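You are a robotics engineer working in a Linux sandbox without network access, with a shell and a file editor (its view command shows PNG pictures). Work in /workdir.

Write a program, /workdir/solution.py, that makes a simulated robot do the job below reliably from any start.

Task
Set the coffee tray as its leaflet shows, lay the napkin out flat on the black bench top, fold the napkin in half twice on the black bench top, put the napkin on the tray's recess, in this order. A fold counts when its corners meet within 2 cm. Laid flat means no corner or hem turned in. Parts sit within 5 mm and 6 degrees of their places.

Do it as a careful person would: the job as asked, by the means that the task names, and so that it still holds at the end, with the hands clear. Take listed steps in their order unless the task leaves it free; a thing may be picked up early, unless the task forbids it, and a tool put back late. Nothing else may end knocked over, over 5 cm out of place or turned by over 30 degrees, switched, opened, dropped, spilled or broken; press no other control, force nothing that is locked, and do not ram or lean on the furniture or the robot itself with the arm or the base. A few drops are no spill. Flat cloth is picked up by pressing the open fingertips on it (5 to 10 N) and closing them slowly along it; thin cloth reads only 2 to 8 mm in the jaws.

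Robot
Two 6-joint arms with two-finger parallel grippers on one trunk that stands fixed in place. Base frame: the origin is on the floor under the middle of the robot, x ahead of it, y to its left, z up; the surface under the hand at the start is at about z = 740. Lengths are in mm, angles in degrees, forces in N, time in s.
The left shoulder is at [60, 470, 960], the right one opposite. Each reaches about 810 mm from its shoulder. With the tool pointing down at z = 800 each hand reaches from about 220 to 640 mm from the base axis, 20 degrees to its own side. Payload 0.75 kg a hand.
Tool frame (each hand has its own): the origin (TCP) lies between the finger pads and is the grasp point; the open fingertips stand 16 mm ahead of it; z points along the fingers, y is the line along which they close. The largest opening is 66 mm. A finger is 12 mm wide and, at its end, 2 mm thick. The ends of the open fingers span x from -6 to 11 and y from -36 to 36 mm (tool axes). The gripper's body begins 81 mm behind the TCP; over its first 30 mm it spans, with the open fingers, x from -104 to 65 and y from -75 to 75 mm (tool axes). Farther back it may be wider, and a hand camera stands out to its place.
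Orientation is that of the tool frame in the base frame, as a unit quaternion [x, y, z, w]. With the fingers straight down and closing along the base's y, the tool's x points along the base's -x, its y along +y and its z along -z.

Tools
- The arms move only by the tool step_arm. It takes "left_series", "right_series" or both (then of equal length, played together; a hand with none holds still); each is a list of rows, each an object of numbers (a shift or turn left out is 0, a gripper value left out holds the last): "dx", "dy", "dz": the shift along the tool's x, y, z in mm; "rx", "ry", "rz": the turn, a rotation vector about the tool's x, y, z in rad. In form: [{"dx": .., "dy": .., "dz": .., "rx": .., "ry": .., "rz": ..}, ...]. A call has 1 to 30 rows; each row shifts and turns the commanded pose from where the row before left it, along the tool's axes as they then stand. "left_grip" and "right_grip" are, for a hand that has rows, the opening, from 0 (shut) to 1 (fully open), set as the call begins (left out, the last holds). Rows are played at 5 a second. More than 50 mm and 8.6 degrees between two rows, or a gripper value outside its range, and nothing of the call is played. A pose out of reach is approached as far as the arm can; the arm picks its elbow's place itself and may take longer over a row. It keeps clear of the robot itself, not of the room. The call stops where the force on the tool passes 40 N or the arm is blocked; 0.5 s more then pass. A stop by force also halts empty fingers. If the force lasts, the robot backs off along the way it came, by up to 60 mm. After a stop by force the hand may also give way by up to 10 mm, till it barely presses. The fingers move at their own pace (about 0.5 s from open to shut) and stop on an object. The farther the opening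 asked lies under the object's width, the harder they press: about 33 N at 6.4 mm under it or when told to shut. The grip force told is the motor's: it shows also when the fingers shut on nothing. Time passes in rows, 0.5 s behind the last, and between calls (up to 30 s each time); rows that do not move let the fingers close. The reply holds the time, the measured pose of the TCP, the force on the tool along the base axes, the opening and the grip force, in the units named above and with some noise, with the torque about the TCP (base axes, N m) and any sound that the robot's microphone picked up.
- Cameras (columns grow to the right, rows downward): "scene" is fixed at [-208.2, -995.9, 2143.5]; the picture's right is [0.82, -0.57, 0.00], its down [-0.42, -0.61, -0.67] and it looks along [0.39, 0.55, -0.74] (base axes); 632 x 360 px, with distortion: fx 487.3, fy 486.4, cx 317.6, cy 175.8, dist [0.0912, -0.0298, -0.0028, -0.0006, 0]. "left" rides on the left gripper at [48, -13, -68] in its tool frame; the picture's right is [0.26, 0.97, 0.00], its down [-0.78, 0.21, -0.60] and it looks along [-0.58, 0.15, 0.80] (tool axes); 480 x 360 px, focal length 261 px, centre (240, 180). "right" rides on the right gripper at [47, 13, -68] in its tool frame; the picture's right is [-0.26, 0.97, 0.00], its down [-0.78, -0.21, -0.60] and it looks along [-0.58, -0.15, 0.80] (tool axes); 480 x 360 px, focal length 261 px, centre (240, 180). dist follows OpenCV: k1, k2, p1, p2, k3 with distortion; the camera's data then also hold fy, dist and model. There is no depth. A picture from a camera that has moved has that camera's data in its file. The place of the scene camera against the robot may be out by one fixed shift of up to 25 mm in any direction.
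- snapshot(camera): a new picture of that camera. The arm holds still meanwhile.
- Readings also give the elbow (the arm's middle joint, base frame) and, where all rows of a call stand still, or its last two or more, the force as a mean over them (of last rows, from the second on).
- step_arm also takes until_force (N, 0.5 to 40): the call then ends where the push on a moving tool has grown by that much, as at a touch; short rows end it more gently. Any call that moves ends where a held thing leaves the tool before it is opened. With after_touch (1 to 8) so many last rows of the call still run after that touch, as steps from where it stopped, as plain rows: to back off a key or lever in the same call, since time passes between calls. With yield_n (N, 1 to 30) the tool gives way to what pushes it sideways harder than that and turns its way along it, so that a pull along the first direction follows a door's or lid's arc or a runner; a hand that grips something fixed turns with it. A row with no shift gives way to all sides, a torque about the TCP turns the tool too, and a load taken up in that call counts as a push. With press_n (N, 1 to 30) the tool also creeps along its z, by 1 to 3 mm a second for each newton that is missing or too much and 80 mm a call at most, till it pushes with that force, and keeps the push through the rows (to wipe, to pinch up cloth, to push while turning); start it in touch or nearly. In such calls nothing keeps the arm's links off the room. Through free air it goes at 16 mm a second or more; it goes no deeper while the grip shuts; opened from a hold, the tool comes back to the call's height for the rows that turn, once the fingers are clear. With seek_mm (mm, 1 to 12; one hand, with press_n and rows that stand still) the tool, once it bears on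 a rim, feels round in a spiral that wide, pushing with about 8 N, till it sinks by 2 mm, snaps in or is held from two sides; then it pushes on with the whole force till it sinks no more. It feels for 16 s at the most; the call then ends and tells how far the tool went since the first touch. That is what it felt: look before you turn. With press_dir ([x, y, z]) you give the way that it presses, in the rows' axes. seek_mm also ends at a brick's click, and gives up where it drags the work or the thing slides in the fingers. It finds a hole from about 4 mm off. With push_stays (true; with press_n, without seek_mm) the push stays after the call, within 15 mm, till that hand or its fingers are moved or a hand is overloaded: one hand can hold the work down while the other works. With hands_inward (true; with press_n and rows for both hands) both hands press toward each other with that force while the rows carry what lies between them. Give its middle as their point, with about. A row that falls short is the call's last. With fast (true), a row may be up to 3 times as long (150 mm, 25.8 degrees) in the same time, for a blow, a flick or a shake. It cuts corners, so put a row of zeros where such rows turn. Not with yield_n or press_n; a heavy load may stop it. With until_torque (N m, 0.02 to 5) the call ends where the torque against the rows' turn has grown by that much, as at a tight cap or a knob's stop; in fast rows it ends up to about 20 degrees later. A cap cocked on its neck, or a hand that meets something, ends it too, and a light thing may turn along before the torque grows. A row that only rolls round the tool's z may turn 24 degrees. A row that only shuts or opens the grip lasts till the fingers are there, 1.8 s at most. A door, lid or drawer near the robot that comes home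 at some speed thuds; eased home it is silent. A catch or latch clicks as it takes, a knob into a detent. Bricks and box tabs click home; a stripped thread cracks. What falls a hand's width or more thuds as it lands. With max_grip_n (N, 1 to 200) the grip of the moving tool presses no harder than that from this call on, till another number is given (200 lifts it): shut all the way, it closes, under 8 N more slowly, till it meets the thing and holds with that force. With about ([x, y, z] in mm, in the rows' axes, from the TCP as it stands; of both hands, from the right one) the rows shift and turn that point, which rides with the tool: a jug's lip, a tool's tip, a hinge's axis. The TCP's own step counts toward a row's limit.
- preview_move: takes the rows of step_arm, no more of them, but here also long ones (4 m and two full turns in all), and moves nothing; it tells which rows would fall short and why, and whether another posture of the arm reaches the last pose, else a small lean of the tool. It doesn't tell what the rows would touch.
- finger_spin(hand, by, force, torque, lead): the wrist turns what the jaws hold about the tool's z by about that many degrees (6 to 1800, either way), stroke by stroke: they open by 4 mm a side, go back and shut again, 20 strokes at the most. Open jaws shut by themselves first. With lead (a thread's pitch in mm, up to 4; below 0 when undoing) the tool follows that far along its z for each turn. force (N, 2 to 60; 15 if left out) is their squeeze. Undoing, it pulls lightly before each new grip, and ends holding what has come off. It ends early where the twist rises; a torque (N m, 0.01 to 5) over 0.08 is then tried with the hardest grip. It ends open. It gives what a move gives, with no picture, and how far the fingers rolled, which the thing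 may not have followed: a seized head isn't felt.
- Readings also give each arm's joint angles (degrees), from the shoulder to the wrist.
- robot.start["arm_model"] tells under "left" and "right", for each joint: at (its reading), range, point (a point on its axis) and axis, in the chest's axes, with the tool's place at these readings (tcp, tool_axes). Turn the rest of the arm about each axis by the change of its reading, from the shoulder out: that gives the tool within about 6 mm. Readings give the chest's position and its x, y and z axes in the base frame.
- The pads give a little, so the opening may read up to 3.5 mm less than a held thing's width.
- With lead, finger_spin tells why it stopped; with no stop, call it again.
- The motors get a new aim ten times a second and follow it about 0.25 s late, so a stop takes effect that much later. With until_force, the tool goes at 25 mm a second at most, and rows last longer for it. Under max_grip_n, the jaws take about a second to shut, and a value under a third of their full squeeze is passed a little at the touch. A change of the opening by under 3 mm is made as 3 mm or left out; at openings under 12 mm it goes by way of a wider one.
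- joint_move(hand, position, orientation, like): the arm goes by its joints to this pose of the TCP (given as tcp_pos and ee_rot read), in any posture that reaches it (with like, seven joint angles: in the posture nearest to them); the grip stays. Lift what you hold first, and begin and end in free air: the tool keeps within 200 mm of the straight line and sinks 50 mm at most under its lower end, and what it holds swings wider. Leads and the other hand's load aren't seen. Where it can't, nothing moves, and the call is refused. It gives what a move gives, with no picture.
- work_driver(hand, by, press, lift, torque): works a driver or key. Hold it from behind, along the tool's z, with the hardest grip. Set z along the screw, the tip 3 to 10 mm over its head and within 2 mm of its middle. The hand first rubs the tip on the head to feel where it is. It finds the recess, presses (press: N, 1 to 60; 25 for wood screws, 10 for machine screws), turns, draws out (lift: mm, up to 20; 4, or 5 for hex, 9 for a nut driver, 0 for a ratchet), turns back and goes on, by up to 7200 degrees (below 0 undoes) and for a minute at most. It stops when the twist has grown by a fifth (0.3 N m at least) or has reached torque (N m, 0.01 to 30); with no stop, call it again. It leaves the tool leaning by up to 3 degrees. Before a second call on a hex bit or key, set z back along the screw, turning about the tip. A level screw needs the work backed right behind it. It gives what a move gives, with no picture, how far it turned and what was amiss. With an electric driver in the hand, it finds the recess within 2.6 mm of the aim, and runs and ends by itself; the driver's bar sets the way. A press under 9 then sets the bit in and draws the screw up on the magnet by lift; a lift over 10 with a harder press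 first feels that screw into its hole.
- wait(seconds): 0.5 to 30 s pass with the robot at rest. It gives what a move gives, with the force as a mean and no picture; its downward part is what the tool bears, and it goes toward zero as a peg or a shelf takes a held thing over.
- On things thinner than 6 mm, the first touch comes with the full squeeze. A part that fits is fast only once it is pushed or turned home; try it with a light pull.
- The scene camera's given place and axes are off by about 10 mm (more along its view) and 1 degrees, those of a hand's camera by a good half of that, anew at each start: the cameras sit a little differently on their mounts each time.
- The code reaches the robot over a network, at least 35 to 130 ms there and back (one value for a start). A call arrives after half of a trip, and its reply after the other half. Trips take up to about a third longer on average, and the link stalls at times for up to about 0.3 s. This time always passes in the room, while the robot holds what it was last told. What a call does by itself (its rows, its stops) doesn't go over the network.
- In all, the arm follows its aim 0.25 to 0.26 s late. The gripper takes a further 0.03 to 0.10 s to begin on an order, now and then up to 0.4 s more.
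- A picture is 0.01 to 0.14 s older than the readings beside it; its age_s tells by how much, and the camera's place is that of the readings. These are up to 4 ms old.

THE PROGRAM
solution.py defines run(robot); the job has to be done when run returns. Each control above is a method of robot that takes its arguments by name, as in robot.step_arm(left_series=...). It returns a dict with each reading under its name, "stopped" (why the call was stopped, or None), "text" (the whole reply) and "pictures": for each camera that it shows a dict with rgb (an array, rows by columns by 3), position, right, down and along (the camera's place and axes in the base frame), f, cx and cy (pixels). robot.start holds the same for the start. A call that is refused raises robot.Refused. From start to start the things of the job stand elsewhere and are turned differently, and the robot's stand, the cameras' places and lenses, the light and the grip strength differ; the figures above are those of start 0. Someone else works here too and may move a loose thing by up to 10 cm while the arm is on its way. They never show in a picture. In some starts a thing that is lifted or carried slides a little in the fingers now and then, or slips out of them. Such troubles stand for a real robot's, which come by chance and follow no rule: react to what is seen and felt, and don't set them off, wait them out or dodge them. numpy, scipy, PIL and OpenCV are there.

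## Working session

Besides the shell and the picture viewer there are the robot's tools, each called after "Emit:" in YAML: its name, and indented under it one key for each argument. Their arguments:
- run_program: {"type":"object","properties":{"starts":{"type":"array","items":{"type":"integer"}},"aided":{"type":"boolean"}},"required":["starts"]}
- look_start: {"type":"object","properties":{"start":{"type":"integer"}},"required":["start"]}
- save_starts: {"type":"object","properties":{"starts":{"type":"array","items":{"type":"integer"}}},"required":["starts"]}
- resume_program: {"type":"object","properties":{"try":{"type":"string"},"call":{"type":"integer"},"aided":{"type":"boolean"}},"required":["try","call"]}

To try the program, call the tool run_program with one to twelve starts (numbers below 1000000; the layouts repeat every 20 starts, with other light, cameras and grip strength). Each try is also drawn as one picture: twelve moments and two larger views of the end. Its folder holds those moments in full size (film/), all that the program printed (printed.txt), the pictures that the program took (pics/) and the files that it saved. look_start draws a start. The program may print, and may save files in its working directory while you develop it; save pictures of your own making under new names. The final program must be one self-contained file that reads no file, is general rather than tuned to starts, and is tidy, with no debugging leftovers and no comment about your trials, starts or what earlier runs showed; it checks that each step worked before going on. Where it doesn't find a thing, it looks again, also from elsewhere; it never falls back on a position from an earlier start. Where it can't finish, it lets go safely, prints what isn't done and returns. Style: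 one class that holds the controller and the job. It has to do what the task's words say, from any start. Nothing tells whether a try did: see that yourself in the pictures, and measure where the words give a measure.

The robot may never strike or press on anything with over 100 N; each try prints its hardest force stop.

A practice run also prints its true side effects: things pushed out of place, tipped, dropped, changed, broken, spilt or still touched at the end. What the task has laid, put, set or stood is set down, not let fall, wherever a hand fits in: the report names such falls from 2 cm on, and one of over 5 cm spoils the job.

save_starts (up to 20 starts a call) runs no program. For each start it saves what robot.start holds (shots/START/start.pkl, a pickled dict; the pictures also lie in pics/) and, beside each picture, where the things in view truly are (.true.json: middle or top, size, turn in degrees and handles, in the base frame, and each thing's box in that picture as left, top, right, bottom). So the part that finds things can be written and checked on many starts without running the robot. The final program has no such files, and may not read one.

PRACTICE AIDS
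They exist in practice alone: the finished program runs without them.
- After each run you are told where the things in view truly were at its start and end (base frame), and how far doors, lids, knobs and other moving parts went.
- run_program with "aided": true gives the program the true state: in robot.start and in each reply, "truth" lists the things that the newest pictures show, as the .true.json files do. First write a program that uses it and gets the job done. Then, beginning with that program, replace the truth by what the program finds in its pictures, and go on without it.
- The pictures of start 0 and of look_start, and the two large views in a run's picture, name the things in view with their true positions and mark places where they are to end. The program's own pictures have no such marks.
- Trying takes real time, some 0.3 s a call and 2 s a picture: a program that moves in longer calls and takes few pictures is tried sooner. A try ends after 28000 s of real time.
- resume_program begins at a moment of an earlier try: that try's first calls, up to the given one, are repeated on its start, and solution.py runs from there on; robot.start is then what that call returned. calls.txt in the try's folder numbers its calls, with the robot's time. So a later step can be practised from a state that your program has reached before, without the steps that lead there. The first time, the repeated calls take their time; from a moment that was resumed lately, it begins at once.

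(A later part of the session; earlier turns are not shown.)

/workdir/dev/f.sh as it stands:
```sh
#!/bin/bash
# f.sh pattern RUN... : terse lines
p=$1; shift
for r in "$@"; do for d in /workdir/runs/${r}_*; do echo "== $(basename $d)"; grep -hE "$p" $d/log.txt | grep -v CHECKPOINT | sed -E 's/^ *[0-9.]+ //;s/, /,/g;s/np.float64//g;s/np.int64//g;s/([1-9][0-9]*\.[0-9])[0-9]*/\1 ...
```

Emit:
run_program:
  starts: [0,1,2,3,4,5,6,7,9,10,11,13]
  aided: true

```text
start 0: the program ran to its end; ended at 636 s after 335 calls; force stops 0; side effects: none; picture: runs/112_start0/film.png
truly, at the start (base frame, mm): small water glass middle [610.0, -238.0, 776.0], turned -57.0 degrees; brass candle dish middle [503.0, -238.0, 746.0], turned -80.0 degrees; mini pumpkin middle [724.0, -266.0, 763.0], turned -94.0 degrees; red sugar pot middle [415.0, -242.0, 759.0], turned -90.0 degrees; little cream jug middle [333.0, -235.0, 766.0], turned -163.0 degrees; little saucer middle [381.0, -321.0, 748.0], turned -96.0 degrees; green coffee cup middle [298.0, -318.0, 765.0], turned -84.0 degrees; wooden sugar lid middle [482.0, -319.0, 753.0], turned -84.0 degrees; night light candle middle [590.0, -313.0, 751.0], turned -112.0 degrees; napkin middle [500.0, 206.0, 757.0], its own corners [[496.0, 313.0, 742.0], [491.0, 222.0, 740.0], [450.0, 119.0, 741.0], [461.0, 116.0, 743.0]], 21% lying open; black bench top top [545.0, 33.0, 740.0], turned 90.0 degrees; tray's recess top [391.0, -72.0, 748.0], turned -90.0 degrees; oak coffee tray middle [460.0, -72.0, 749.0], turned -90.0 degrees; raffia spool middle [395.0, -435.0, 754.0], turned -90.0 degrees; pin frog middle [315.0, -435.0, 750.0], turned -90.0 degrees; stem tape middle [475.0, -435.0, 749.0], turned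 -90.0 degrees
truly, at the end (base frame, mm): small water glass middle [610.0, -238.0, 776.0], turned -57.0 degrees; brass candle dish middle [503.0, -238.0, 746.0], turned -80.0 degrees; mini pumpkin middle [724.0, -266.0, 763.0], turned -94.0 degrees; red sugar pot middle [415.0, -242.0, 759.0], turned -90.0 degrees; little cream jug middle [333.0, -235.0, 766.0], turned -163.0 degrees; little saucer middle [381.0, -321.0, 748.0], turned -96.0 degrees; green coffee cup middle [298.0, -318.0, 765.0], turned -84.0 degrees; wooden sugar lid middle [482.0, -319.0, 753.0], turned -84.0 degrees; night light candle middle [590.0, -313.0, 751.0], turned -112.0 degrees; napkin middle [393.0, -63.0, 757.0], its own corners [[453.0, 9.0, 751.0], [457.0, 6.0, 750.0], [455.0, 9.0, 750.0], [445.0, 8.0, 755.0]], 23% lying open; black bench top top [545.0, 33.0, 740.0], turned 90.0 degrees; tray's recess top [391.0, -72.0, 748.0], turned -90.0 degrees; pin frog middle [315.0, -435.0, 750.0], turned -90.0 degrees; raffia spool middle [395.0, -435.0, 754.0], turned -90.0 degrees; brown box right front ear middle [317.0, -592.0, 741.0], turned to -0.0 degrees (shut 90.0, open 0.0); brown box inner wall middle [430.0, -532.0, 741.0], turned to -0.0 degrees (shut 90.0, open 0.0)
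truly, parts that move: brown box right front ear turns from 90 (shut) to 0 (open) degrees: -0 at the start, -0 to -0 on the way, -0 at the end; brown box inner wall turns from 90 (shut) to 0 (open) degrees: -0 at the start, -0 to -0 on the way, -0 at the end; brown box wall top turns from 90 (shut) to 0 (open) degrees: -0 at the start, -0 to -0 on the way, -0 at the end

start 1: the program ran to its end; ended at 408 s after 203 calls; force stops 0; side effects: none; picture: runs/112_start1/film.png
truly, at the start (base frame, mm): small water glass middle [688.0, -274.0, 776.0], turned 17.0 degrees; brass candle dish middle [511.0, -239.0, 746.0], turned -103.0 degrees; mini pumpkin middle [604.0, -284.0, 763.0], turned -176.0 degrees; red sugar pot middle [408.0, -233.0, 759.0], turned -177.0 degrees; little cream jug middle [331.0, -224.0, 766.0], turned -93.0 degrees; little saucer middle [389.0, -319.0, 748.0], turned 1.0 degrees; green coffee cup middle [307.0, -320.0, 765.0], turned -90.0 degrees; wooden sugar lid middle [465.0, -320.0, 753.0], turned -90.0 degrees; night light candle middle [530.0, -308.0, 751.0], turned -99.0 degrees; napkin middle [443.0, 202.0, 761.0], its own corners [[493.0, 308.0, 741.0], [439.0, 227.0, 741.0], [359.0, 118.0, 741.0], [485.0, 200.0, 760.0]], 23% lying open; black bench top top [545.0, 33.0, 740.0], turned 90.0 degrees; tray's recess top [391.0, -72.0, 748.0], turned -90.0 degrees; oak coffee tray middle [460.0, -72.0, 749.0], turned -90.0 degrees; raffia spool middle [395.0, -435.0, 754.0], turned -90.0 degrees; pin frog middle [315.0, -435.0, 750.0], turned -90.0 degrees; stem tape middle [475.0, -435.0, 749.0], turned -90.0 degrees
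truly, at the end (base frame, mm): small water glass middle [688.0, -274.0, 776.0], turned 17.0 degrees; brass candle dish middle [511.0, -239.0, 746.0], turned -103.0 degrees; mini pumpkin middle [604.0, -284.0, 763.0], turned -176.0 degrees; red sugar pot middle [408.0, -233.0, 759.0], turned -177.0 degrees; little cream jug middle [331.0, -224.0, 766.0], turned -93.0 degrees; little saucer middle [389.0, -319.0, 748.0], turned 1.0 degrees; green coffee cup middle [307.0, -320.0, 765.0], turned -90.0 degrees; wooden sugar lid middle [465.0, -320.0, 753.0], turned -90.0 degrees; night light candle middle [530.0, -308.0, 751.0], turned -99.0 degrees; napkin middle [411.0, 213.0, 747.0], its own corners [[277.0, 82.0, 749.0], [271.0, 317.0, 761.0], [524.0, 369.0, 741.0], [499.0, 84.0, 745.0]], 75% lying open; black bench top top [545.0, 33.0, 740.0], turned 90.0 degrees; tray's recess top [391.0, -72.0, 748.0], turned -90.0 degrees; pin frog middle [315.0, -435.0, 750.0], turned -90.0 degrees; raffia spool middle [395.0, -435.0, 754.0], turned -90.0 degrees; brown box right front ear middle [317.0, -592.0, 741.0], turned to -0.0 degrees (shut 90.0, open 0.0); brown box inner wall middle [430.0, -532.0, 741.0], turned to -0.0 degrees (shut 90.0, open 0.0)
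truly, parts that move: brown box right front ear turns from 90 (shut) to 0 (open) degrees: -0 at the start, -0 to -0 on the way, -0 at the end; brown box inner wall turns from 90 (shut) to 0 (open) degrees: -0 at the start, -0 to -0 on the way, -0 at the end; brown box right side turns from 90 (shut) to 0 (open) degrees: -0 at the start, -0 to -0 on the way, -0 at the end

start 2: the program ran to its end; ended at 459 s after 234 calls; force stops 0; side effects: none; picture: runs/112_start2/film.png
truly, at the start (base frame, mm): small water glass middle [723.0, -265.0, 776.0], turned 140.0 degrees; brass candle dish middle [681.0, -425.0, 746.0], turned 75.0 degrees; mini pumpkin middle [696.0, -350.0, 763.0], turned 99.0 degrees; red sugar pot middle [354.0, -461.0, 759.0], turned -77.0 degrees; little cream jug middle [536.0, -343.0, 766.0], turned 96.0 degrees; little saucer middle [430.0, -359.0, 748.0], turned 71.0 degrees; green coffee cup middle [300.0, -361.0, 765.0], turned -79.0 degrees; wooden sugar lid middle [494.0, -455.0, 753.0], turned -147.0 degrees; night light candle middle [602.0, -407.0, 751.0], turned 108.0 degrees; napkin middle [416.0, 140.0, 760.0], its own corners [[466.0, 237.0, 741.0], [413.0, 145.0, 741.0], [336.0, 71.0, 741.0], [308.0, 143.0, 741.0]], 22% lying open; black bench top top [545.0, -67.0, 740.0], turned 90.0 degrees; tray's recess top [391.0, -172.0, 748.0], turned -90.0 degrees; oak coffee tray middle [460.0, -172.0, 749.0], turned -90.0 degrees; pin frog middle [315.0, -535.0, 750.0], turned -90.0 degrees; raffia spool middle [395.0, -535.0, 754.0], turned -90.0 degrees; stem tape middle [475.0, -535.0, 749.0], turned -90.0 degrees
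truly, at the end (base frame, mm): small water glass middle [723.0, -265.0, 776.0], turned 140.0 degrees; brass candle dish middle [681.0, -425.0, 746.0], turned 75.0 degrees; mini pumpkin middle [696.0, -350.0, 763.0], turned 99.0 degrees; red sugar pot middle [354.0, -461.0, 759.0], turned -77.0 degrees; little cream jug middle [536.0, -343.0, 766.0], turned 96.0 degrees; little saucer middle [430.0, -359.0, 748.0], turned 71.0 degrees; green coffee cup middle [300.0, -361.0, 765.0], turned -79.0 degrees; wooden sugar lid middle [494.0, -455.0, 753.0], turned -147.0 degrees; night light candle middle [602.0, -407.0, 751.0], turned 108.0 degrees; napkin middle [401.0, 169.0, 746.0], its own corners [[287.0, 11.0, 743.0], [540.0, 45.0, 746.0], [510.0, 328.0, 757.0], [350.0, 280.0, 742.0]], 74% lying open; black bench top top [545.0, -67.0, 740.0], turned 90.0 degrees; tray's recess top [391.0, -172.0, 748.0], turned -90.0 degrees; pin frog middle [315.0, -535.0, 750.0], turned -90.0 degrees; raffia spool middle [395.0, -535.0, 754.0], turned -90.0 degrees; stem tape middle [475.0, -535.0, 749.0], turned -90.0 degrees; brown box inner wall middle [430.0, -632.0, 741.0], turned to -0.0 degrees (shut 90.0, open 0.0)
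truly, parts that move: brown box inner wall turns from 90 (shut) to 0 (open) degrees: -0 at the start, -0 to -0 on the way, -0 at the end

start 3: the program ran to its end; ended at 414 s after 226 calls; force stops 0; side effects: none; picture: runs/112_start3/film.png
truly, at the start (base frame, mm): small water glass middle [720.0, -286.0, 776.0], turned -63.0 degrees; brass candle dish middle [595.0, -343.0, 746.0], turned 164.0 degrees; mini pumpkin middle [755.0, -382.0, 763.0], turned -146.0 degrees; red sugar pot middle [467.0, -345.0, 759.0], turned -162.0 degrees; little cream jug middle [367.0, -344.0, 766.0], turned -61.0 degrees; little saucer middle [387.0, -420.0, 748.0], turned -90.0 degrees; green coffee cup middle [287.0, -413.0, 765.0], turned -95.0 degrees; wooden sugar lid middle [465.0, -420.0, 753.0], turned -90.0 degrees; night light candle middle [578.0, -421.0, 751.0], turned 58.0 degrees; napkin middle [404.0, 101.0, 757.0], its own corners [[471.0, 205.0, 748.0], [407.0, 130.0, 741.0], [288.0, 36.0, 741.0], [438.0, 72.0, 760.0]], 24% lying open; black bench top top [545.0, -67.0, 740.0], turned 90.0 degrees; tray's recess top [391.0, -172.0, 748.0], turned -90.0 degrees; raffia spool middle [395.0, -535.0, 754.0], turned -90.0 degrees; pin frog middle [315.0, -535.0, 750.0], turned -90.0 degrees; stem tape middle [475.0, -535.0, 749.0], turned -90.0 degrees; oak coffee tray middle [460.0, -172.0, 749.0], turned -90.0 degrees
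truly, at the end (base frame, mm): small water glass middle [720.0, -286.0, 776.0], turned -63.0 degrees; brass candle dish middle [595.0, -343.0, 746.0], turned 164.0 degrees; mini pumpkin middle [755.0, -382.0, 763.0], turned -146.0 degrees; red sugar pot middle [467.0, -345.0, 759.0], turned -162.0 degrees; little cream jug middle [367.0, -344.0, 766.0], turned -61.0 degrees; little saucer middle [387.0, -420.0, 748.0], turned -90.0 degrees; green coffee cup middle [287.0, -413.0, 765.0], turned -95.0 degrees; wooden sugar lid middle [465.0, -420.0, 753.0], turned -90.0 degrees; night light candle middle [578.0, -421.0, 751.0], turned 58.0 degrees; napkin middle [385.0, -171.0, 752.0], its own corners [[456.0, -103.0, 759.0], [437.0, -107.0, 756.0], [459.0, -100.0, 749.0], [439.0, -99.0, 759.0]], 26% lying open; black bench top top [545.0, -67.0, 740.0], turned 90.0 degrees; tray's recess top [391.0, -172.0, 748.0], turned -90.0 degrees; pin frog middle [315.0, -535.0, 750.0], turned -90.0 degrees; raffia spool middle [395.0, -535.0, 754.0], turned -90.0 degrees; stem tape middle [475.0, -535.0, 749.0], turned -90.0 degrees; brown box inner wall middle [430.0, -632.0, 741.0], turned to -0.0 degrees (shut 90.0, open 0.0)
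truly, parts that move: brown box inner wall turns from 90 (shut) to 0 (open) degrees: -0 at the start, -0 to -0 on the way, -0 at the end

start 4: the program ran to its end; ended at 358 s after 190 calls; force stops 0; side effects: none; picture: runs/112_start4/film.png
truly, at the start (base frame, mm): small water glass middle [683.0, -231.0, 776.0], turned 0.0 degrees; brass candle dish middle [420.0, -241.0, 746.0], turned -72.0 degrees; mini pumpkin middle [682.0, -311.0, 763.0], turned -70.0 degrees; red sugar pot middle [596.0, -243.0, 759.0], turned 176.0 degrees; little cream jug middle [295.0, -237.0, 766.0], turned -77.0 degrees; little saucer middle [389.0, -357.0, 748.0], turned -179.0 degrees; green coffee cup middle [300.0, -314.0, 765.0], turned -94.0 degrees; wooden sugar lid middle [507.0, -251.0, 753.0], turned -83.0 degrees; night light candle middle [527.0, -328.0, 751.0], turned -95.0 degrees; napkin middle [486.0, 178.0, 761.0], its own corners [[517.0, 292.0, 745.0], [486.0, 199.0, 741.0], [412.0, 49.0, 741.0], [525.0, 215.0, 771.0]], 26% lying open; black bench top top [545.0, 33.0, 740.0], turned 90.0 degrees; tray's recess top [391.0, -72.0, 748.0], turned -90.0 degrees; oak coffee tray middle [460.0, -72.0, 749.0], turned -90.0 degrees; raffia spool middle [395.0, -435.0, 754.0], turned -90.0 degrees; pin frog middle [315.0, -435.0, 750.0], turned -90.0 degrees; stem tape middle [475.0, -435.0, 749.0], turned -90.0 degrees
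truly, at the end (base frame, mm): small water glass middle [683.0, -231.0, 776.0], turned 0.0 degrees; brass candle dish middle [420.0, -241.0, 746.0], turned -72.0 degrees; mini pumpkin middle [682.0, -311.0, 763.0], turned -70.0 degrees; red sugar pot middle [596.0, -243.0, 759.0], turned 176.0 degrees; little cream jug middle [295.0, -237.0, 766.0], turned -77.0 degrees; little saucer middle [389.0, -357.0, 748.0], turned -179.0 degrees; green coffee cup middle [300.0, -314.0, 765.0], turned -94.0 degrees; wooden sugar lid middle [507.0, -251.0, 753.0], turned -83.0 degrees; night light candle middle [527.0, -328.0, 751.0], turned -95.0 degrees; napkin middle [389.0, -62.0, 753.0], its own corners [[459.0, 8.0, 755.0], [453.0, 7.0, 754.0], [455.0, 13.0, 749.0], [441.0, -8.0, 768.0]], 26% lying open; black bench top top [545.0, 33.0, 740.0], turned 90.0 degrees; tray's recess top [391.0, -72.0, 748.0], turned -90.0 degrees; pin frog middle [315.0, -435.0, 750.0], turned -90.0 degrees; raffia spool middle [395.0, -435.0, 754.0], turned -90.0 degrees; brown box right front ear middle [317.0, -592.0, 741.0], turned to -0.0 degrees (shut 90.0, open 0.0); brown box inner wall middle [430.0, -532.0, 741.0], turned to -0.0 degrees (shut 90.0, open 0.0)
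truly, parts that move: brown box right front ear turns from 90 (shut) to 0 (open) degrees: -0 at the start, -0 to -0 on the way, -0 at the end; brown box inner wall turns from 90 (shut) to 0 (open) degrees: -0 at the start, -0 to -0 on the way, -0 at the end; brown box front wall turns from 90 (shut) to 0 (open) degrees: -0 at the start, -0 to -0 on the way, -0 at the end

start 5: the program ran to its end; ended at 382 s after 192 calls; force stops 0; side effects: none; picture: runs/112_start5/film.png
truly, at the start (base frame, mm): small water glass middle [592.0, -371.0, 776.0], turned -83.0 degrees; brass candle dish middle [503.0, -337.0, 746.0], turned -104.0 degrees; mini pumpkin middle [707.0, -294.0, 763.0], turned 153.0 degrees; red sugar pot middle [420.0, -341.0, 759.0], turned -178.0 degrees; little cream jug middle [336.0, -332.0, 766.0], turned -57.0 degrees; little saucer middle [422.0, -421.0, 748.0], turned -30.0 degrees; green coffee cup middle [322.0, -438.0, 765.0], turned -36.0 degrees; wooden sugar lid middle [747.0, -380.0, 753.0], turned -152.0 degrees; night light candle middle [532.0, -440.0, 751.0], turned 93.0 degrees; napkin middle [428.0, 58.0, 759.0], its own corners [[449.0, 180.0, 742.0], [434.0, 80.0, 741.0], [342.0, -50.0, 741.0], [469.0, 58.0, 751.0]], 22% lying open; black bench top top [545.0, -67.0, 740.0], turned 90.0 degrees; tray's recess top [391.0, -172.0, 748.0], turned -90.0 degrees; oak coffee tray middle [460.0, -172.0, 749.0], turned -90.0 degrees; raffia spool middle [395.0, -535.0, 754.0], turned -90.0 degrees; pin frog middle [315.0, -535.0, 750.0], turned -90.0 degrees; stem tape middle [475.0, -535.0, 749.0], turned -90.0 degrees
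truly, at the end (base frame, mm): small water glass middle [592.0, -371.0, 776.0], turned -83.0 degrees; brass candle dish middle [503.0, -337.0, 746.0], turned -104.0 degrees; mini pumpkin middle [707.0, -294.0, 763.0], turned 153.0 degrees; red sugar pot middle [420.0, -341.0, 759.0], turned -178.0 degrees; little cream jug middle [336.0, -332.0, 766.0], turned -57.0 degrees; little saucer middle [422.0, -421.0, 748.0], turned -30.0 degrees; green coffee cup middle [322.0, -438.0, 765.0], turned -36.0 degrees; wooden sugar lid middle [747.0, -380.0, 753.0], turned -152.0 degrees; night light candle middle [532.0, -440.0, 751.0], turned 93.0 degrees; napkin middle [379.0, 195.0, 747.0], its own corners [[277.0, 279.0, 741.0], [302.0, 11.0, 750.0], [296.0, 289.0, 748.0], [539.0, 290.0, 750.0]], 46% lying open; black bench top top [545.0, -67.0, 740.0], turned 90.0 degrees; tray's recess top [391.0, -172.0, 748.0], turned -90.0 degrees; pin frog middle [315.0, -535.0, 750.0], turned -90.0 degrees; raffia spool middle [395.0, -535.0, 754.0], turned -90.0 degrees; stem tape middle [475.0, -535.0, 749.0], turned -90.0 degrees; brown box inner wall middle [430.0, -632.0, 741.0], turned to -0.0 degrees (shut 90.0, open 0.0)
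truly, parts that move: brown box inner wall turns from 90 (shut) to 0 (open) degrees: -0 at the start, -0 to -0 on the way, -0 at the end

start 6: the program ran to its end; ended at 369 s after 188 calls; force stops 0; side effects: none; picture: runs/112_start6/film.png
truly, at the start (base frame, mm): small water glass middle [548.0, -233.0, 776.0], turned -114.0 degrees; brass candle dish middle [656.0, -239.0, 746.0], turned 157.0 degrees; mini pumpkin middle [730.0, -250.0, 763.0], turned -97.0 degrees; red sugar pot middle [460.0, -245.0, 759.0], turned 172.0 degrees; little cream jug middle [291.0, -229.0, 766.0], turned -66.0 degrees; little saucer middle [441.0, -350.0, 748.0], turned 59.0 degrees; green coffee cup middle [289.0, -347.0, 765.0], turned -51.0 degrees; wooden sugar lid middle [369.0, -231.0, 753.0], turned 95.0 degrees; night light candle middle [563.0, -305.0, 751.0], turned -78.0 degrees; napkin middle [435.0, 245.0, 759.0], its own corners [[498.0, 324.0, 748.0], [430.0, 254.0, 741.0], [379.0, 155.0, 741.0], [449.0, 191.0, 750.0]], 19% lying open; black bench top top [545.0, 33.0, 740.0], turned 90.0 degrees; tray's recess top [391.0, -72.0, 748.0], turned -90.0 degrees; oak coffee tray middle [460.0, -72.0, 749.0], turned -90.0 degrees; raffia spool middle [395.0, -435.0, 754.0], turned -90.0 degrees; pin frog middle [315.0, -435.0, 750.0], turned -90.0 degrees; stem tape middle [475.0, -435.0, 749.0], turned -90.0 degrees
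truly, at the end (base frame, mm): small water glass middle [548.0, -233.0, 776.0], turned -114.0 degrees; brass candle dish middle [656.0, -239.0, 746.0], turned 157.0 degrees; mini pumpkin middle [730.0, -250.0, 763.0], turned -97.0 degrees; red sugar pot middle [460.0, -245.0, 759.0], turned 172.0 degrees; little cream jug middle [291.0, -229.0, 766.0], turned -66.0 degrees; little saucer middle [441.0, -350.0, 748.0], turned 59.0 degrees; green coffee cup middle [289.0, -347.0, 765.0], turned -51.0 degrees; wooden sugar lid middle [369.0, -231.0, 753.0], turned 95.0 degrees; night light candle middle [563.0, -305.0, 751.0], turned -78.0 degrees; napkin middle [385.0, -65.0, 752.0], its own corners [[459.0, 1.0, 750.0], [444.0, 16.0, 749.0], [450.0, 5.0, 753.0], [448.0, 7.0, 750.0]], 27% lying open; black bench top top [545.0, 33.0, 740.0], turned 90.0 degrees; tray's recess top [391.0, -72.0, 748.0], turned -90.0 degrees; pin frog middle [315.0, -435.0, 750.0], turned -90.0 degrees; raffia spool middle [395.0, -435.0, 754.0], turned -90.0 degrees; brown box right front ear middle [317.0, -592.0, 741.0], turned to -0.0 degrees (shut 90.0, open 0.0); brown box inner wall middle [430.0, -532.0, 741.0], turned to -0.0 degrees (shut 90.0, open 0.0)
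truly, parts that move: brown box inner wall turns from 90 (shut) to 0 (open) degrees: -0 at the start, -0 to -0 on the way, -0 at the end; brown box front wall turns from 90 (shut) to 0 (open) degrees: -0 at the start, -0 to -0 on the way, -0 at the end; brown box right front ear turns from 90 (shut) to 0 (open) degrees: -0 at the start, -0 to -0 on the way, -0 at the end

start 7: the program ran to its end; ended at 658 s after 355 calls; force stops 0; side effects: none; picture: runs/112_start7/film.png
truly, at the start (base frame, mm): small water glass middle [581.0, -346.0, 776.0], turned -99.0 degrees; brass candle dish middle [508.0, -340.0, 746.0], turned -91.0 degrees; mini pumpkin middle [552.0, -435.0, 763.0], turned -37.0 degrees; red sugar pot middle [428.0, -341.0, 759.0], turned -105.0 degrees; little cream jug middle [346.0, -338.0, 766.0], turned 2.0 degrees; little saucer middle [395.0, -426.0, 748.0], turned -90.0 degrees; green coffee cup middle [302.0, -416.0, 765.0], turned -82.0 degrees; wooden sugar lid middle [465.0, -420.0, 753.0], turned -90.0 degrees; night light candle middle [730.0, -271.0, 751.0], turned -150.0 degrees; napkin middle [502.0, 84.0, 755.0], its own corners [[531.0, 180.0, 741.0], [486.0, 103.0, 740.0], [418.0, 3.0, 741.0], [510.0, 64.0, 776.0]], 23% lying open; black bench top top [545.0, -67.0, 740.0], turned 90.0 degrees; tray's recess top [391.0, -172.0, 748.0], turned -90.0 degrees; stem tape middle [475.0, -535.0, 749.0], turned -90.0 degrees; raffia spool middle [395.0, -535.0, 754.0], turned -90.0 degrees; votive middle [555.0, -530.0, 753.0], turned -90.0 degrees; oak coffee tray middle [460.0, -172.0, 749.0], turned -90.0 degrees
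truly, at the end (base frame, mm): small water glass middle [581.0, -346.0, 776.0], turned -99.0 degrees; brass candle dish middle [508.0, -340.0, 746.0], turned -91.0 degrees; mini pumpkin middle [552.0, -435.0, 763.0], turned -37.0 degrees; red sugar pot middle [428.0, -341.0, 759.0], turned -105.0 degrees; little cream jug middle [346.0, -338.0, 766.0], turned 2.0 degrees; little saucer middle [395.0, -426.0, 748.0], turned -90.0 degrees; green coffee cup middle [302.0, -416.0, 765.0], turned -82.0 degrees; wooden sugar lid middle [465.0, -420.0, 753.0], turned -90.0 degrees; night light candle middle [730.0, -271.0, 751.0], turned -150.0 degrees; napkin middle [386.0, -169.0, 753.0], its own corners [[443.0, -108.0, 771.0], [445.0, -110.0, 766.0], [461.0, -102.0, 757.0], [451.0, -90.0, 751.0]], 27% lying open; black bench top top [545.0, -67.0, 740.0], turned 90.0 degrees; tray's recess top [391.0, -172.0, 748.0], turned -90.0 degrees; pin frog middle [315.0, -535.0, 750.0], turned -90.0 degrees; raffia spool middle [395.0, -535.0, 754.0], turned -90.0 degrees; stem tape middle [475.0, -535.0, 749.0], turned -90.0 degrees; brown box inner wall middle [430.0, -632.0, 741.0], turned to -0.0 degrees (shut 90.0, open 0.0)
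truly, parts that move: brown box inner wall turns from 90 (shut) to 0 (open) degrees: -0 at the start, -0 to -0 on the way, -0 at the end

start 9: the program ran to its end; ended at 425 s after 211 calls; force stops 0; side effects: none; picture: runs/112_start9/film.png
truly, at the start (base frame, mm): small water glass middle [655.0, -232.0, 776.0], turned 85.0 degrees; brass candle dish middle [545.0, -262.0, 746.0], turned -76.0 degrees; mini pumpkin middle [637.0, -310.0, 763.0], turned 86.0 degrees; red sugar pot middle [436.0, -243.0, 759.0], turned -80.0 degrees; little cream jug middle [318.0, -225.0, 766.0], turned 0.0 degrees; little saucer middle [377.0, -318.0, 748.0], turned -89.0 degrees; green coffee cup middle [287.0, -314.0, 765.0], turned 41.0 degrees; wooden sugar lid middle [466.0, -325.0, 753.0], turned -92.0 degrees; night light candle middle [563.0, -327.0, 751.0], turned 88.0 degrees; napkin middle [432.0, 214.0, 758.0], its own corners [[474.0, 328.0, 741.0], [439.0, 239.0, 741.0], [337.0, 124.0, 741.0], [447.0, 203.0, 775.0]], 22% lying open; black bench top top [545.0, 33.0, 740.0], turned 90.0 degrees; tray's recess top [391.0, -72.0, 748.0], turned -90.0 degrees; oak coffee tray middle [460.0, -72.0, 749.0], turned -90.0 degrees; raffia spool middle [395.0, -435.0, 754.0], turned -90.0 degrees; pin frog middle [315.0, -435.0, 750.0], turned -90.0 degrees; stem tape middle [475.0, -435.0, 749.0], turned -90.0 degrees
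truly, at the end (base frame, mm): small water glass middle [655.0, -232.0, 776.0], turned 85.0 degrees; mini pumpkin middle [637.0, -310.0, 763.0], turned 86.0 degrees; red sugar pot middle [436.0, -243.0, 759.0], turned -80.0 degrees; little cream jug middle [318.0, -225.0, 766.0], turned 0.0 degrees; little saucer middle [377.0, -318.0, 748.0], turned -89.0 degrees; green coffee cup middle [287.0, -314.0, 765.0], turned 41.0 degrees; wooden sugar lid middle [466.0, -325.0, 753.0], turned -92.0 degrees; night light candle middle [563.0, -327.0, 751.0], turned 88.0 degrees; napkin middle [473.0, 277.0, 755.0], its own corners [[572.0, 378.0, 744.0], [465.0, 236.0, 745.0], [542.0, 373.0, 741.0], [349.0, 238.0, 748.0]], 23% lying open; black bench top top [545.0, 33.0, 740.0], turned 90.0 degrees; tray's recess top [391.0, -72.0, 748.0], turned -90.0 degrees; pin frog middle [315.0, -435.0, 750.0], turned -90.0 degrees; raffia spool middle [395.0, -435.0, 754.0], turned -90.0 degrees; brown box right front ear middle [317.0, -592.0, 741.0], turned to -0.0 degrees (shut 90.0, open 0.0); brown box inner wall middle [430.0, -532.0, 741.0], turned to -0.0 degrees (shut 90.0, open 0.0); stem tape middle [475.0, -435.0, 749.0], turned -90.0 degrees
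truly, parts that move: brown box inner wall turns from 90 (shut) to 0 (open) degrees: -0 at the start, -0 to -0 on the way, -0 at the end; brown box right front ear turns from 90 (shut) to 0 (open) degrees: -0 at the start, -0 to -0 on the way, -0 at the end

start 10: the program ran to its end; ended at 476 s after 253 calls; force stops 4, the hardest at 58 N; side effects: none; picture: runs/112_start10/film.png
truly, at the start (base frame, mm): small water glass middle [726.0, -261.0, 776.0], turned -103.0 degrees; brass candle dish middle [540.0, -346.0, 746.0], turned -90.0 degrees; mini pumpkin middle [742.0, -385.0, 763.0], turned 83.0 degrees; red sugar pot middle [421.0, -348.0, 759.0], turned -93.0 degrees; little cream jug middle [354.0, -337.0, 766.0], turned -94.0 degrees; little saucer middle [385.0, -422.0, 748.0], turned -94.0 degrees; green coffee cup middle [301.0, -411.0, 765.0], turned -91.0 degrees; wooden sugar lid middle [522.0, -416.0, 753.0], turned -91.0 degrees; night light candle middle [668.0, -339.0, 751.0], turned -65.0 degrees; napkin middle [469.0, 91.0, 759.0], its own corners [[500.0, 200.0, 741.0], [495.0, 104.0, 741.0], [382.0, -4.0, 741.0], [414.0, 21.0, 744.0]], 22% lying open; black bench top top [545.0, -67.0, 740.0], turned 90.0 degrees; tray's recess top [391.0, -172.0, 748.0], turned -90.0 degrees; oak coffee tray middle [460.0, -172.0, 749.0], turned -90.0 degrees; raffia spool middle [395.0, -535.0, 754.0], turned -90.0 degrees; pin frog middle [315.0, -535.0, 750.0], turned -90.0 degrees; stem tape middle [475.0, -535.0, 749.0], turned -90.0 degrees
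truly, at the end (base frame, mm): small water glass middle [726.0, -261.0, 776.0], turned -103.0 degrees; brass candle dish middle [540.0, -346.0, 746.0], turned -90.0 degrees; mini pumpkin middle [742.0, -385.0, 763.0], turned 83.0 degrees; red sugar pot middle [421.0, -348.0, 759.0], turned -93.0 degrees; little cream jug middle [354.0, -337.0, 766.0], turned -94.0 degrees; little saucer middle [385.0, -422.0, 748.0], turned -94.0 degrees; green coffee cup middle [301.0, -411.0, 765.0], turned -91.0 degrees; wooden sugar lid middle [522.0, -416.0, 753.0], turned -91.0 degrees; night light candle middle [668.0, -339.0, 751.0], turned -65.0 degrees; napkin middle [384.0, -166.0, 754.0], its own corners [[388.0, -93.0, 752.0], [453.0, -109.0, 767.0], [458.0, -110.0, 751.0], [418.0, -95.0, 749.0]], 24% lying open; black bench top top [545.0, -67.0, 740.0], turned 90.0 degrees; tray's recess top [391.0, -172.0, 748.0], turned -90.0 degrees; pin frog middle [315.0, -535.0, 750.0], turned -90.0 degrees; raffia spool middle [395.0, -535.0, 754.0], turned -90.0 degrees; stem tape middle [475.0, -535.0, 749.0], turned -90.0 degrees; brown box inner wall middle [430.0, -632.0, 741.0], turned to -0.0 degrees (shut 90.0, open 0.0)
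truly, parts that move: brown box inner wall turns from 90 (shut) to 0 (open) degrees: -0 at the start, -0 to -0 on the way, -0 at the end; brown box right front ear turns from 90 (shut) to 0 (open) degrees: -0 at the start, -0 to -0 on the way, -0 at the end

start 11: the program ran to its end; ended at 395 s after 209 calls; force stops 0; side effects: none; picture: runs/112_start11/film.png
truly, at the start (base frame, mm): small water glass middle [676.0, -197.0, 776.0], turned -16.0 degrees; brass candle dish middle [748.0, -299.0, 746.0], turned 82.0 degrees; mini pumpkin middle [646.0, -283.0, 763.0], turned 15.0 degrees; red sugar pot middle [425.0, -241.0, 759.0], turned -103.0 degrees; little cream jug middle [337.0, -238.0, 766.0], turned -3.0 degrees; little saucer middle [387.0, -320.0, 748.0], turned -90.0 degrees; green coffee cup middle [307.0, -320.0, 765.0], turned -90.0 degrees; wooden sugar lid middle [466.0, -327.0, 753.0], turned -95.0 degrees; night light candle middle [532.0, -295.0, 751.0], turned 102.0 degrees; napkin middle [461.0, 221.0, 756.0], its own corners [[462.0, 345.0, 745.0], [453.0, 248.0, 741.0], [408.0, 118.0, 741.0], [457.0, 208.0, 758.0]], 23% lying open; black bench top top [545.0, 33.0, 740.0], turned 90.0 degrees; tray's recess top [391.0, -72.0, 748.0], turned -90.0 degrees; oak coffee tray middle [460.0, -72.0, 749.0], turned -90.0 degrees; raffia spool middle [395.0, -435.0, 754.0], turned -90.0 degrees; stem tape middle [475.0, -435.0, 749.0], turned -90.0 degrees; pin frog middle [315.0, -435.0, 750.0], turned -90.0 degrees
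truly, at the end (base frame, mm): small water glass middle [676.0, -197.0, 776.0], turned -16.0 degrees; brass candle dish middle [748.0, -299.0, 746.0], turned 82.0 degrees; mini pumpkin middle [646.0, -283.0, 763.0], turned 15.0 degrees; red sugar pot middle [425.0, -241.0, 759.0], turned -103.0 degrees; little cream jug middle [337.0, -238.0, 766.0], turned -3.0 degrees; little saucer middle [387.0, -320.0, 748.0], turned -90.0 degrees; green coffee cup middle [307.0, -320.0, 765.0], turned -90.0 degrees; wooden sugar lid middle [466.0, -327.0, 753.0], turned -95.0 degrees; night light candle middle [532.0, -295.0, 751.0], turned 102.0 degrees; napkin middle [413.0, 231.0, 746.0], its own corners [[283.0, 86.0, 741.0], [277.0, 360.0, 742.0], [493.0, 374.0, 742.0], [543.0, 106.0, 741.0]], 75% lying open; black bench top top [545.0, 33.0, 740.0], turned 90.0 degrees; tray's recess top [391.0, -72.0, 748.0], turned -90.0 degrees; pin frog middle [315.0, -435.0, 750.0], turned -90.0 degrees; raffia spool middle [395.0, -435.0, 754.0], turned -90.0 degrees; brown box right front ear middle [317.0, -592.0, 741.0], turned to -0.0 degrees (shut 90.0, open 0.0); brown box inner wall middle [430.0, -532.0, 741.0], turned to -0.0 degrees (shut 90.0, open 0.0)
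truly, parts that move: brown box right front ear turns from 90 (shut) to 0 (open) degrees: -0 at the start, -0 to -0 on the way, -0 at the end; brown box inner wall turns from 90 (shut) to 0 (open) degrees: -0 at the start, -0 to -0 on the way, -0 at the end

start 13: the program ran to its end; ended at 875 s after 523 calls; force stops 0; side effects: none; picture: runs/112_start13/film.png
truly, at the start (base frame, mm): small water glass middle [597.0, -153.0, 776.0], turned -92.0 degrees; brass candle dish middle [509.0, -164.0, 746.0], turned -83.0 degrees; mini pumpkin middle [604.0, -225.0, 763.0], turned -86.0 degrees; red sugar pot middle [414.0, -143.0, 759.0], turned -74.0 degrees; little cream jug middle [334.0, -129.0, 766.0], turned 69.0 degrees; little saucer middle [387.0, -220.0, 748.0], turned -90.0 degrees; green coffee cup middle [300.0, -226.0, 765.0], turned 106.0 degrees; wooden sugar lid middle [471.0, -234.0, 753.0], turned 0.0 degrees; night light candle middle [682.0, -209.0, 751.0], turned 21.0 degrees; napkin middle [478.0, 300.0, 755.0], its own corners [[500.0, 413.0, 741.0], [460.0, 335.0, 741.0], [339.0, 251.0, 741.0], [481.0, 225.0, 745.0]], 26% lying open; black bench top top [545.0, 133.0, 740.0], turned 90.0 degrees; tray's recess top [391.0, 28.0, 748.0], turned -90.0 degrees; oak coffee tray middle [460.0, 28.0, 749.0], turned -90.0 degrees; pin frog middle [315.0, -335.0, 750.0], turned -90.0 degrees; raffia spool middle [395.0, -335.0, 754.0], turned -90.0 degrees; stem tape middle [475.0, -335.0, 749.0], turned -90.0 degrees
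truly, at the end (base frame, mm): small water glass middle [597.0, -153.0, 776.0], turned -92.0 degrees; brass candle dish middle [509.0, -164.0, 746.0], turned -83.0 degrees; mini pumpkin middle [604.0, -225.0, 763.0], turned -86.0 degrees; red sugar pot middle [414.0, -143.0, 759.0], turned -74.0 degrees; little cream jug middle [334.0, -129.0, 766.0], turned 69.0 degrees; little saucer middle [387.0, -220.0, 748.0], turned -90.0 degrees; green coffee cup middle [300.0, -226.0, 765.0], turned 106.0 degrees; wooden sugar lid middle [471.0, -234.0, 753.0], turned 0.0 degrees; night light candle middle [682.0, -209.0, 751.0], turned 21.0 degrees; napkin middle [402.0, 313.0, 742.0], its own corners [[252.0, 175.0, 745.0], [534.0, 160.0, 741.0], [559.0, 454.0, 742.0], [265.0, 461.0, 746.0]], 96% lying open; black bench top top [545.0, 133.0, 740.0], turned 90.0 degrees; tray's recess top [391.0, 28.0, 748.0], turned -90.0 degrees; brown box right front ear middle [317.0, -492.0, 741.0], turned to -0.0 degrees (shut 90.0, open 0.0); pin frog middle [315.0, -335.0, 750.0], turned -90.0 degrees; raffia spool middle [395.0, -335.0, 754.0], turned -90.0 degrees; brown box inner wall middle [430.0, -432.0, 741.0], turned to -0.0 degrees (shut 90.0, open 0.0)
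truly, parts that move: brown box right front ear turns from 90 (shut) to 0 (open) degrees: -0 at the start, -0 to -0 on the way, -0 at the end; brown box inner wall turns from 90 (shut) to 0 (open) degrees: -0 at the start, -0 to -0 on the way, -0 at the end; brown box front wall turns from 90 (shut) to 0 (open) degrees: -0 at the start, -0 to -0 on the way, -0 at the end; brown box left front ear turns from 90 (shut) to 0 (open) degrees: -0 at the start, -0 to -0 on the way, -0 at the end
```

```bash
cd /workdir; W=140 dev/f.sh "faults|DRAG|SHAPE|VERDICT|RESULT|CHECKPOINT|END |OFF|STOPPED|end hold|kite|LAY" 112 | grep -v "^#.* VERDICT True" | sed -E 's/fill [0-9.]+ //' | head -230
```

```text
== 112_start0
#7 kite [255.  75.]
#16 kite [249. 223.]
#44 LAY sideways 290 2.7 1.7
#77 STOPPED stopped in row 4 (left hand): the held thing left the tool; the commanded pose is now the measured one []
#93 kite [250. 100.]
#120 LAY sideways 263 2 1.4
#146 LAY toward 260 1.7 1.4
#163 faults 0.90 [0.2 0.2 0.7 1.1] [280. 292. 254. 277.] [2. 2. 0. 0.] [411. 367.]
#172 DRAG 3 3 [1.5 3.6 2.3 5.5] [0 0 1 0] 45
#176 faults 0.93 [0.6 0.2 0.5 0.2] [285. 289. 261. 290.] [0. 3. 0. 0.] [414. 381.]
#185 DRAG 1 1 [1.3 2.8 1.9 3.3] [1 0 1 1] 38
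#189 faults 0.96 [0.5 0.3 0.8 0.7] [291. 295. 273. 289.] [0. 4. 1. 0.] [416. 394.]
#197 DRAG 2 0 [1.  2.1 1.7 2.9] [0 0 1 0] 26
#201 faults 0.95 [0.5 0.3 0.8 0.7] [292. 288. 272. 291.] [1. 5. 0. 0.] [418. 390.]
#210 DRAG 3 3 [0.8 2.3 1.7 3. ] [0 0 0 0] 31
#214 faults 0.97 [0.5 0.2 0.6 0.3] [289. 292. 277. 295.] [1. 4. 1. 0.] [417. 398.]
#223 DRAG 2 1 [0.8 1.7 1.4 2. ] [1 0 1 1] 26
#227 faults 0.97 [0.5 0.3 0.8 0.5] [292. 294. 287. 289.] [1. 4. 0. 0.] [417. 404.]
#266 SHAPE [149. 304.] [2. 6. 4. 3.] turn -1 true [5,9,291,291,292,290]
#266 END 105 317 [149. 304.] -0.9
#279 END 107 413 [149. 303.] -1.1
#283 end hold 2 [117.8 394.8] [2.4,1.2,0.4]
#293 SHAPE [156. 150.] [3. 9. 5. 4.] turn -1 true [2,4,9,13,6,11]
#293 OFF [-29. 304.] 0
#293 SHAPE [156. 150.] [3. 9. 5. 4.] turn -1 true [2,4,9,13,6,11]
#293 END 107 265 [156. 150.] -0.7
#305 END 110 410 [150. 150.] -1.9
#317 END 110 418 [150. 151.] -1.1
#321 end hold 3.1 [125.2 395.3] [3.4,1.1,-3]
#334 OFF [5. 4.] -3
#334 SHAPE [135. 150.] [ 7. 12.  7. 12.] turn 2 true [4,5,9,11,2,13]
#334 VERDICT False
#334 RESULT done
== 112_start1
#7 kite [140.  91.]
#30 LAY sideways 338 1.8 1.4
#55 LAY toward 250 1.4 1.4
#73 kite [59. 78.]
#96 LAY sideways 342 1.8 1.8
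#120 LAY toward 244 1.8 1.8
#138 kite [49. 83.]
#160 LAY sideways 335 2.4 1
#183 LAY toward 208 1.8 1
#202 RESULT budget
== 112_start10
#7 kite [162.  72.]
#16 STOPPED stopped in row 5 (left hand): the held thing left the tool; the commanded pose is now the measured one []
#17 STOPPED stopped in row 28 (right hand): the force on the tool passed its limit at 58 N (the readings are from after the stop); the comma
#20 STOPPED stopped in row 4 (right hand): the force on the tool passed its limit at 53 N (the readings are from after the stop); the comman
#23 STOPPED stopped in row 4 (right hand): the force on the tool passed its limit at 54 N (the readings are from after the stop); the comman
#26 STOPPED stopped in row 4 (right hand): the force on the tool passed its limit at 48 N (the readings are from after the stop); the comman
#40 kite [240. 228.]
#49 kite [167.  64.]
#76 LAY sideways 292 2.5 1.3
#118 LAY toward 192 1.5 1.3
#137 faults 0.82 [0.4 0.4 0.4 0.8] [241. 270. 278. 255.] [11.  0.  0.  0.] [384. 353.]
#145 DRAG 1 1 [4.8 6.2 3.5 6.1] [0 0 1 1] 45
#149 faults 0.97 [0.3 0.3 0.2 0.8] [289. 295. 288. 283.] [0. 0. 2. 0.] [409. 408.]
#176 SHAPE [150. 303.] [ 3. 14.  5.  3.] turn -2 true [7,14,288,292,295,285]
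#176 END 98 313 [150. 303.] -2.1
#189 END 96 415 [147. 306.] 0.9
#193 end hold 2.1 [102.5 395.6] [1.8,-0.2,-0.1]
#201 SHAPE [155. 148.] [ 7. 11.  5.  3.] turn 0 true [9,13,14,20,8,17]
#201 OFF [-42. 308.] 0
#201 SHAPE [155. 148.] [ 7. 11.  5.  3.] turn 0 true [9,13,14,20,8,17]
#201 END 95 268 [155. 148.] 0.2
#213 END 99 414 [152. 151.] -1.4
#217 end hold 2.9 [115.1 394.6] [0.9,-0.3,0.2]
#230 OFF [ 3. 40.] -5
#243 OFF [-2.  4.] 0
#243 SHAPE [143. 149.] [ 3. 14. 16.  7.] turn 0 true [17,30,43,69,72,42]
#252 RESULT budget
== 112_start11
#7 kite [183.  98.]
#27 LAY sideways 335 1.7 1
#52 LAY toward 227 1.4 1
#69 faults 0.95 [0.2 0.4 0.5 0.3] [285. 289. 285. 274.] [0. 0. 0. 2.] [404. 396.]
#77 DRAG 3 1 [1.8 2.1 1.8 2.4] [0 0 0 1] 26
#81 faults 0.98 [0.2 0.4 0.5 0.1] [292. 292. 288. 285.] [0. 0. 0. 2.] [412. 406.]
#116 SHAPE [150. 304.] [ 4. 14.  6.  2.] turn 1 true [8,35,287,290,295,282]
#120 kite [158. 280.]
#143 LAY sideways 342 2 1.7
#190 LAY toward 232 2 1.7
#208 RESULT budget
== 112_start13
#7 kite [124. 110.]
#28 LAY sideways 332 2 1.6
#56 LAY toward 264 2 1.6
#70 faults 0.83 [2.5 0.6 0.2 2.5] [255. 289. 262. 269.] [ 2.  0.  0. 10.] [397. 362.]
#77 DRAG 3 2 [5.5 5.  2.5 7.2] [1 1 0 1] 45
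#81 faults 0.92 [1.4 0.6 0.3 0.8] [277. 293. 287. 271.] [1. 0. 0. 2.] [413. 383.]
#89 DRAG 3 1 [2.9 3.1 0.9 3.6] [1 0 0 1] 36
#93 faults 0.97 [0.4 0.6 0.3 0.8] [288. 295. 287. 279.] [0. 0. 0. 1.] [416. 395.]
#101 DRAG 3 3 [1.2 2.1 0.7 2.8] [0 0 0 0] 27
#105 faults 0.98 [0.4 0.6 0.4 0.3] [287. 292. 295. 291.] [0. 1. 0. 2.] [416. 407.]
#164 faults 0.97 [0.4 0.5 0.3 0.3] [284. 294. 293. 287.] [0. 2. 0. 5.] [414. 404.]
#223 faults 0.97 [0.4 0.6 0.3 0.3] [286. 294. 293. 287.] [0. 2. 0. 6.] [416. 404.]
#282 faults 0.97 [0.5 0.5 0.4 0.3] [285. 294. 292. 287.] [0. 1. 0. 5.] [415. 404.]
#342 faults 0.97 [0.4 0.5 0.3 0.3] [283. 294. 293. 286.] [0. 1. 0. 6.] [415. 403.]
#403 faults 0.97 [0.4 0.6 0.3 0.3] [283. 294. 293. 287.] [0. 1. 0. 5.] [415. 404.]
#464 faults 0.97 [0.4 0.5 0.3 0.3] [284. 295. 292. 287.] [0. 1. 0. 5.] [414. 404.]
#522 RESULT Traceback (most recent call last):
    try: J.do_napkin(); J.log('RESULT done')
== 112_start2
#7 kite [130. 122.]
#68 kite [153. 191.]
#93 LAY sideways 237 2 1.9
#122 LAY sideways 335 2 1.9
#152 kite [ 70. 110.]
#179 LAY sideways 341 2.2 1.7
#216 LAY toward 250 1.4 1.7
#233 RESULT budget
== 112_start3
#7 kite [194. 224.]
#38 LAY sideways 324 3.4 1.8
#63 LAY toward 241 1.6 1.9
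#80 faults 0.88 [2.4 2.5 0.3 0.5] [272. 276. 284. 269.] [2. 0. 9. 3.] [404. 374.]
#87 DRAG 1 1 [4.6 6.2 2.1 4.2] [0 0 1 1] 44
#91 faults 0.96 [0.6 0.9 0.2 0.5] [289. 280. 288. 282.] [0. 0. 2. 1.] [415. 391.]
#100 DRAG 3 3 [1.3 3.1 1.1 2.6] [0 0 0 0] 30
#104 faults 0.96 [0.6 0.9 0.3 0.3] [287. 277. 293. 288.] [0. 1. 0. 2.] [415. 394.]
#115 DRAG 1 1 [1.2 3.  1.1 2. ] [0 0 0 0] 28
#119 faults 0.97 [0.6 0.7 0.3 0.4] [291. 280. 292. 283.] [0. 0. 1. 3.] [415. 395.]
#157 SHAPE [150. 309.] [ 5. 12.  8. 13.] turn 1 true [13,28,282,295,308,269]
#157 VERDICT False
#157 END 99 320 [150. 309.] 1.1
#170 END 98 411 [149. 307.] 0.9
#174 end hold 2.2 [105.1 395.7] [1.4,0.3,1.6]
#183 SHAPE [158. 156.] [10.  8.  2.  6.] turn 2 true [17,22,25,27,16,16]
#183 OFF [-35. 299.] -2
#183 SHAPE [158. 156.] [10.  8.  2.  6.] turn 2 true [17,22,25,27,16,16]
#183 END 101 261 [158. 156.] 1.6
#196 END 100 420 [153. 158.] -1.5
#201 end hold 3.1 [115.9 394.8] [0.3,-0.3,-0.4]
#213 OFF [ 2. 48.] -6
#225 OFF [-3. -2.] -2
#225 SHAPE [149. 152.] [5. 8. 8. 7.] turn 2 true [17,20,22,24,11,9]
#225 RESULT done
== 112_start4
#7 kite [251. 208.]
#35 LAY sideways 310 2.8 1.8
#63 LAY toward 226 1.8 1.4
#80 faults 0.89 [0.7 0.4 0.3 1.9] [267. 280. 299. 225.] [0. 7. 0. 5.] [397. 358.]
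#88 DRAG 3 3 [4.5 5.  2.  7.1] [0 1 0 0] 45
#92 faults 0.92 [0.7 0.4 0.4 0.4] [273. 274. 291. 286.] [0. 9. 0. 3.] [400. 395.]
#100 DRAG 1 1 [2.7 2.9 2.2 2.1] [0 0 0 0] 27
#104 faults 0.96 [0.3 0.3 0.3 0.4] [292. 284. 289. 285.] [0. 9. 0. 0.] [413. 400.]
#132 SHAPE [149. 305.] [ 3. 10.  4.  4.] turn 0 true [12,29,279,286,295,270]
#132 END 103 316 [149. 305.] -0.3
#146 END 102 416 [149. 303.] 0.3
#151 end hold 2.1 [111.  394.4] [2.2,2.2,-3.6]
#160 SHAPE [155. 148.] [3. 6. 2. 3.] turn 0 true [7,8,23,25,4,19]
#160 OFF [-34. 307.] 0
#160 SHAPE [155. 148.] [3. 6. 2. 3.] turn 0 true [7,8,23,25,4,19]
#160 END 102 267 [155. 148.] 0.3
#172 END 106 415 [150. 149.] -1.6
#176 end hold 3.1 [122.1 396.3] [3.2,1.2,-1.9]
#189 OFF [0. 7.] -2
#189 SHAPE [147. 150.] [ 5. 15.  7.  9.] turn 3 true [6,8,27,32,9,24]
#189 RESULT done
== 112_start5
#7 kite [190. 193.]
#37 LAY sideways 300 2.2 1.3
#59 STOPPED stopped in row 10 (left hand): the held thing left the tool; the commanded pose is now the measured one []
#69 LAY sideways 334 0.6 1.3
#97 LAY toward 230 1.5 1.3
#115 kite [200. 241.]
#148 LAY sideways 333 1.7 1.5
#173 LAY toward 230 2.2 1.5
#191 RESULT budget
== 112_start6
#7 kite [156. 138.]
#30 LAY sideways 338 1.8 1.4
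#54 LAY toward 255 2.2 1.4
#70 faults 0.94 [0.2 0.3 0.8 0.6] [276. 292. 280. 282.] [3. 0. 0. 1.] [397. 403.]
#78 DRAG 2 2 [2.3 1.8 2.6 2.2] [0 0 0 0] 26
#82 faults 0.98 [0.2 0.3 0.5 0.6] [295. 293. 286. 284.] [0. 0. 0. 2.] [413. 406.]
#118 SHAPE [151. 311.] [15. 18.  8.  7.] turn -1 true [11,22,292,295,305,282]
#118 VERDICT False
#118 END 99 317 [151. 311.] -1
#131 END 99 413 [151. 310.] -1
#135 end hold 1.8 [109.6 394.6] [1.7,1.3,0.5]
#144 SHAPE [159. 155.] [12. 10.  4.  6.] turn -3 true [6,10,17,21,12,4]
#144 OFF [-38. 301.] 2
#144 SHAPE [159. 155.] [12. 10.  4.  6.] turn -3 true [6,10,17,21,12,4]
#144 END 98 263 [159. 155.] -2.9
#157 END 102 411 [156. 153.] -0.5
#170 END 101 418 [155. 153.] -0.5
#174 end hold 3.2 [117.3 395.5] [2.1,0.3,-0.6]
#187 OFF [-4.  6.] -3
#187 SHAPE [148. 155.] [ 2.  5. 15.  8.] turn 3 true [4,13,13,21,10,10]
#187 RESULT done
== 112_start7
#7 kite [202.  76.]
#31 LAY sideways 343 1.9 1.7
#57 LAY toward 231 1.4 1.7
#75 faults 0.82 [2.6 0.3 0.5 3.4] [251. 291. 259. 261.] [22.  0.  0.  0.] [400. 349.]
#84 DRAG 3 3 [5.7 5.5 2.6 8.3] [0 0 1 0] 45
#88 faults 0.95 [0.2 0.4 0.1 2.5] [285. 291. 265. 277.] [0. 0. 0. 0.] [416. 374.]
#88 kite [241. 117.]
#98 kite [255. 354.]
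#118 LAY sideways 335 2.2 0.5
#139 STOPPED stopped in row 5 (left hand): the held thing left the tool; the commanded pose is now the measured one []
#154 kite [216. 220.]
#181 LAY sideways 331 2.4 1.7
#210 LAY toward 253 1.9 1.7
#228 faults 0.92 [0.4 0.2 0.5 0.6] [277. 291. 277. 274.] [0. 0. 0. 6.] [396. 396.]
#237 DRAG 3 3 [2.8 2.1 2.4 2.9] [0 0 0 0] 26
#241 faults 0.94 [0.4 0.3 0.6 2.5] [280. 285. 280. 289.] [1. 0. 1. 0.] [394. 408.]
#248 DRAG 2 2 [2.4 1.6 2.7 3.7] [1 0 0 1] 28
#252 faults 0.96 [0.4 0.3 0.9 0.4] [286. 288. 293. 286.] [0. 1. 0. 3.] [406. 409.]
#276 SHAPE [148. 308.] [13. 11.  7.  7.] turn -1 true [13,14,287,291,299,279]
#276 END 96 316 [148. 308.] -1.1
#288 END 96 412 [148. 307.] -0.3
#292 end hold 1.9 [105.  395.2] [3.2,1.3,-0.4]
#300 SHAPE [155. 152.] [ 3. 12.  4.  3.] turn 0 true [9,13,19,24,24,19]
#300 OFF [-38. 300.] 0
#300 SHAPE [155. 152.] [ 3. 12.  4.  3.] turn 0 true [9,13,19,24,24,19]
#300 END 98 261 [155. 152.] -0
#313 END 100 409 [153. 152.] -2.2
#325 END 99 416 [152. 150.] -0
#329 end hold 2.9 [114.  396.4] [2.4,0.8,-0.2]
#341 OFF [ 2. 38.] -5
#354 OFF [-2.  2.] -1
#354 SHAPE [150. 159.] [ 5. 15. 13.  8.] turn 1 true [6,17,20,28,24,26]
#354 RESULT done
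== 112_start9
#7 kite [122.  89.]
#16 kite [124.  70.]
```

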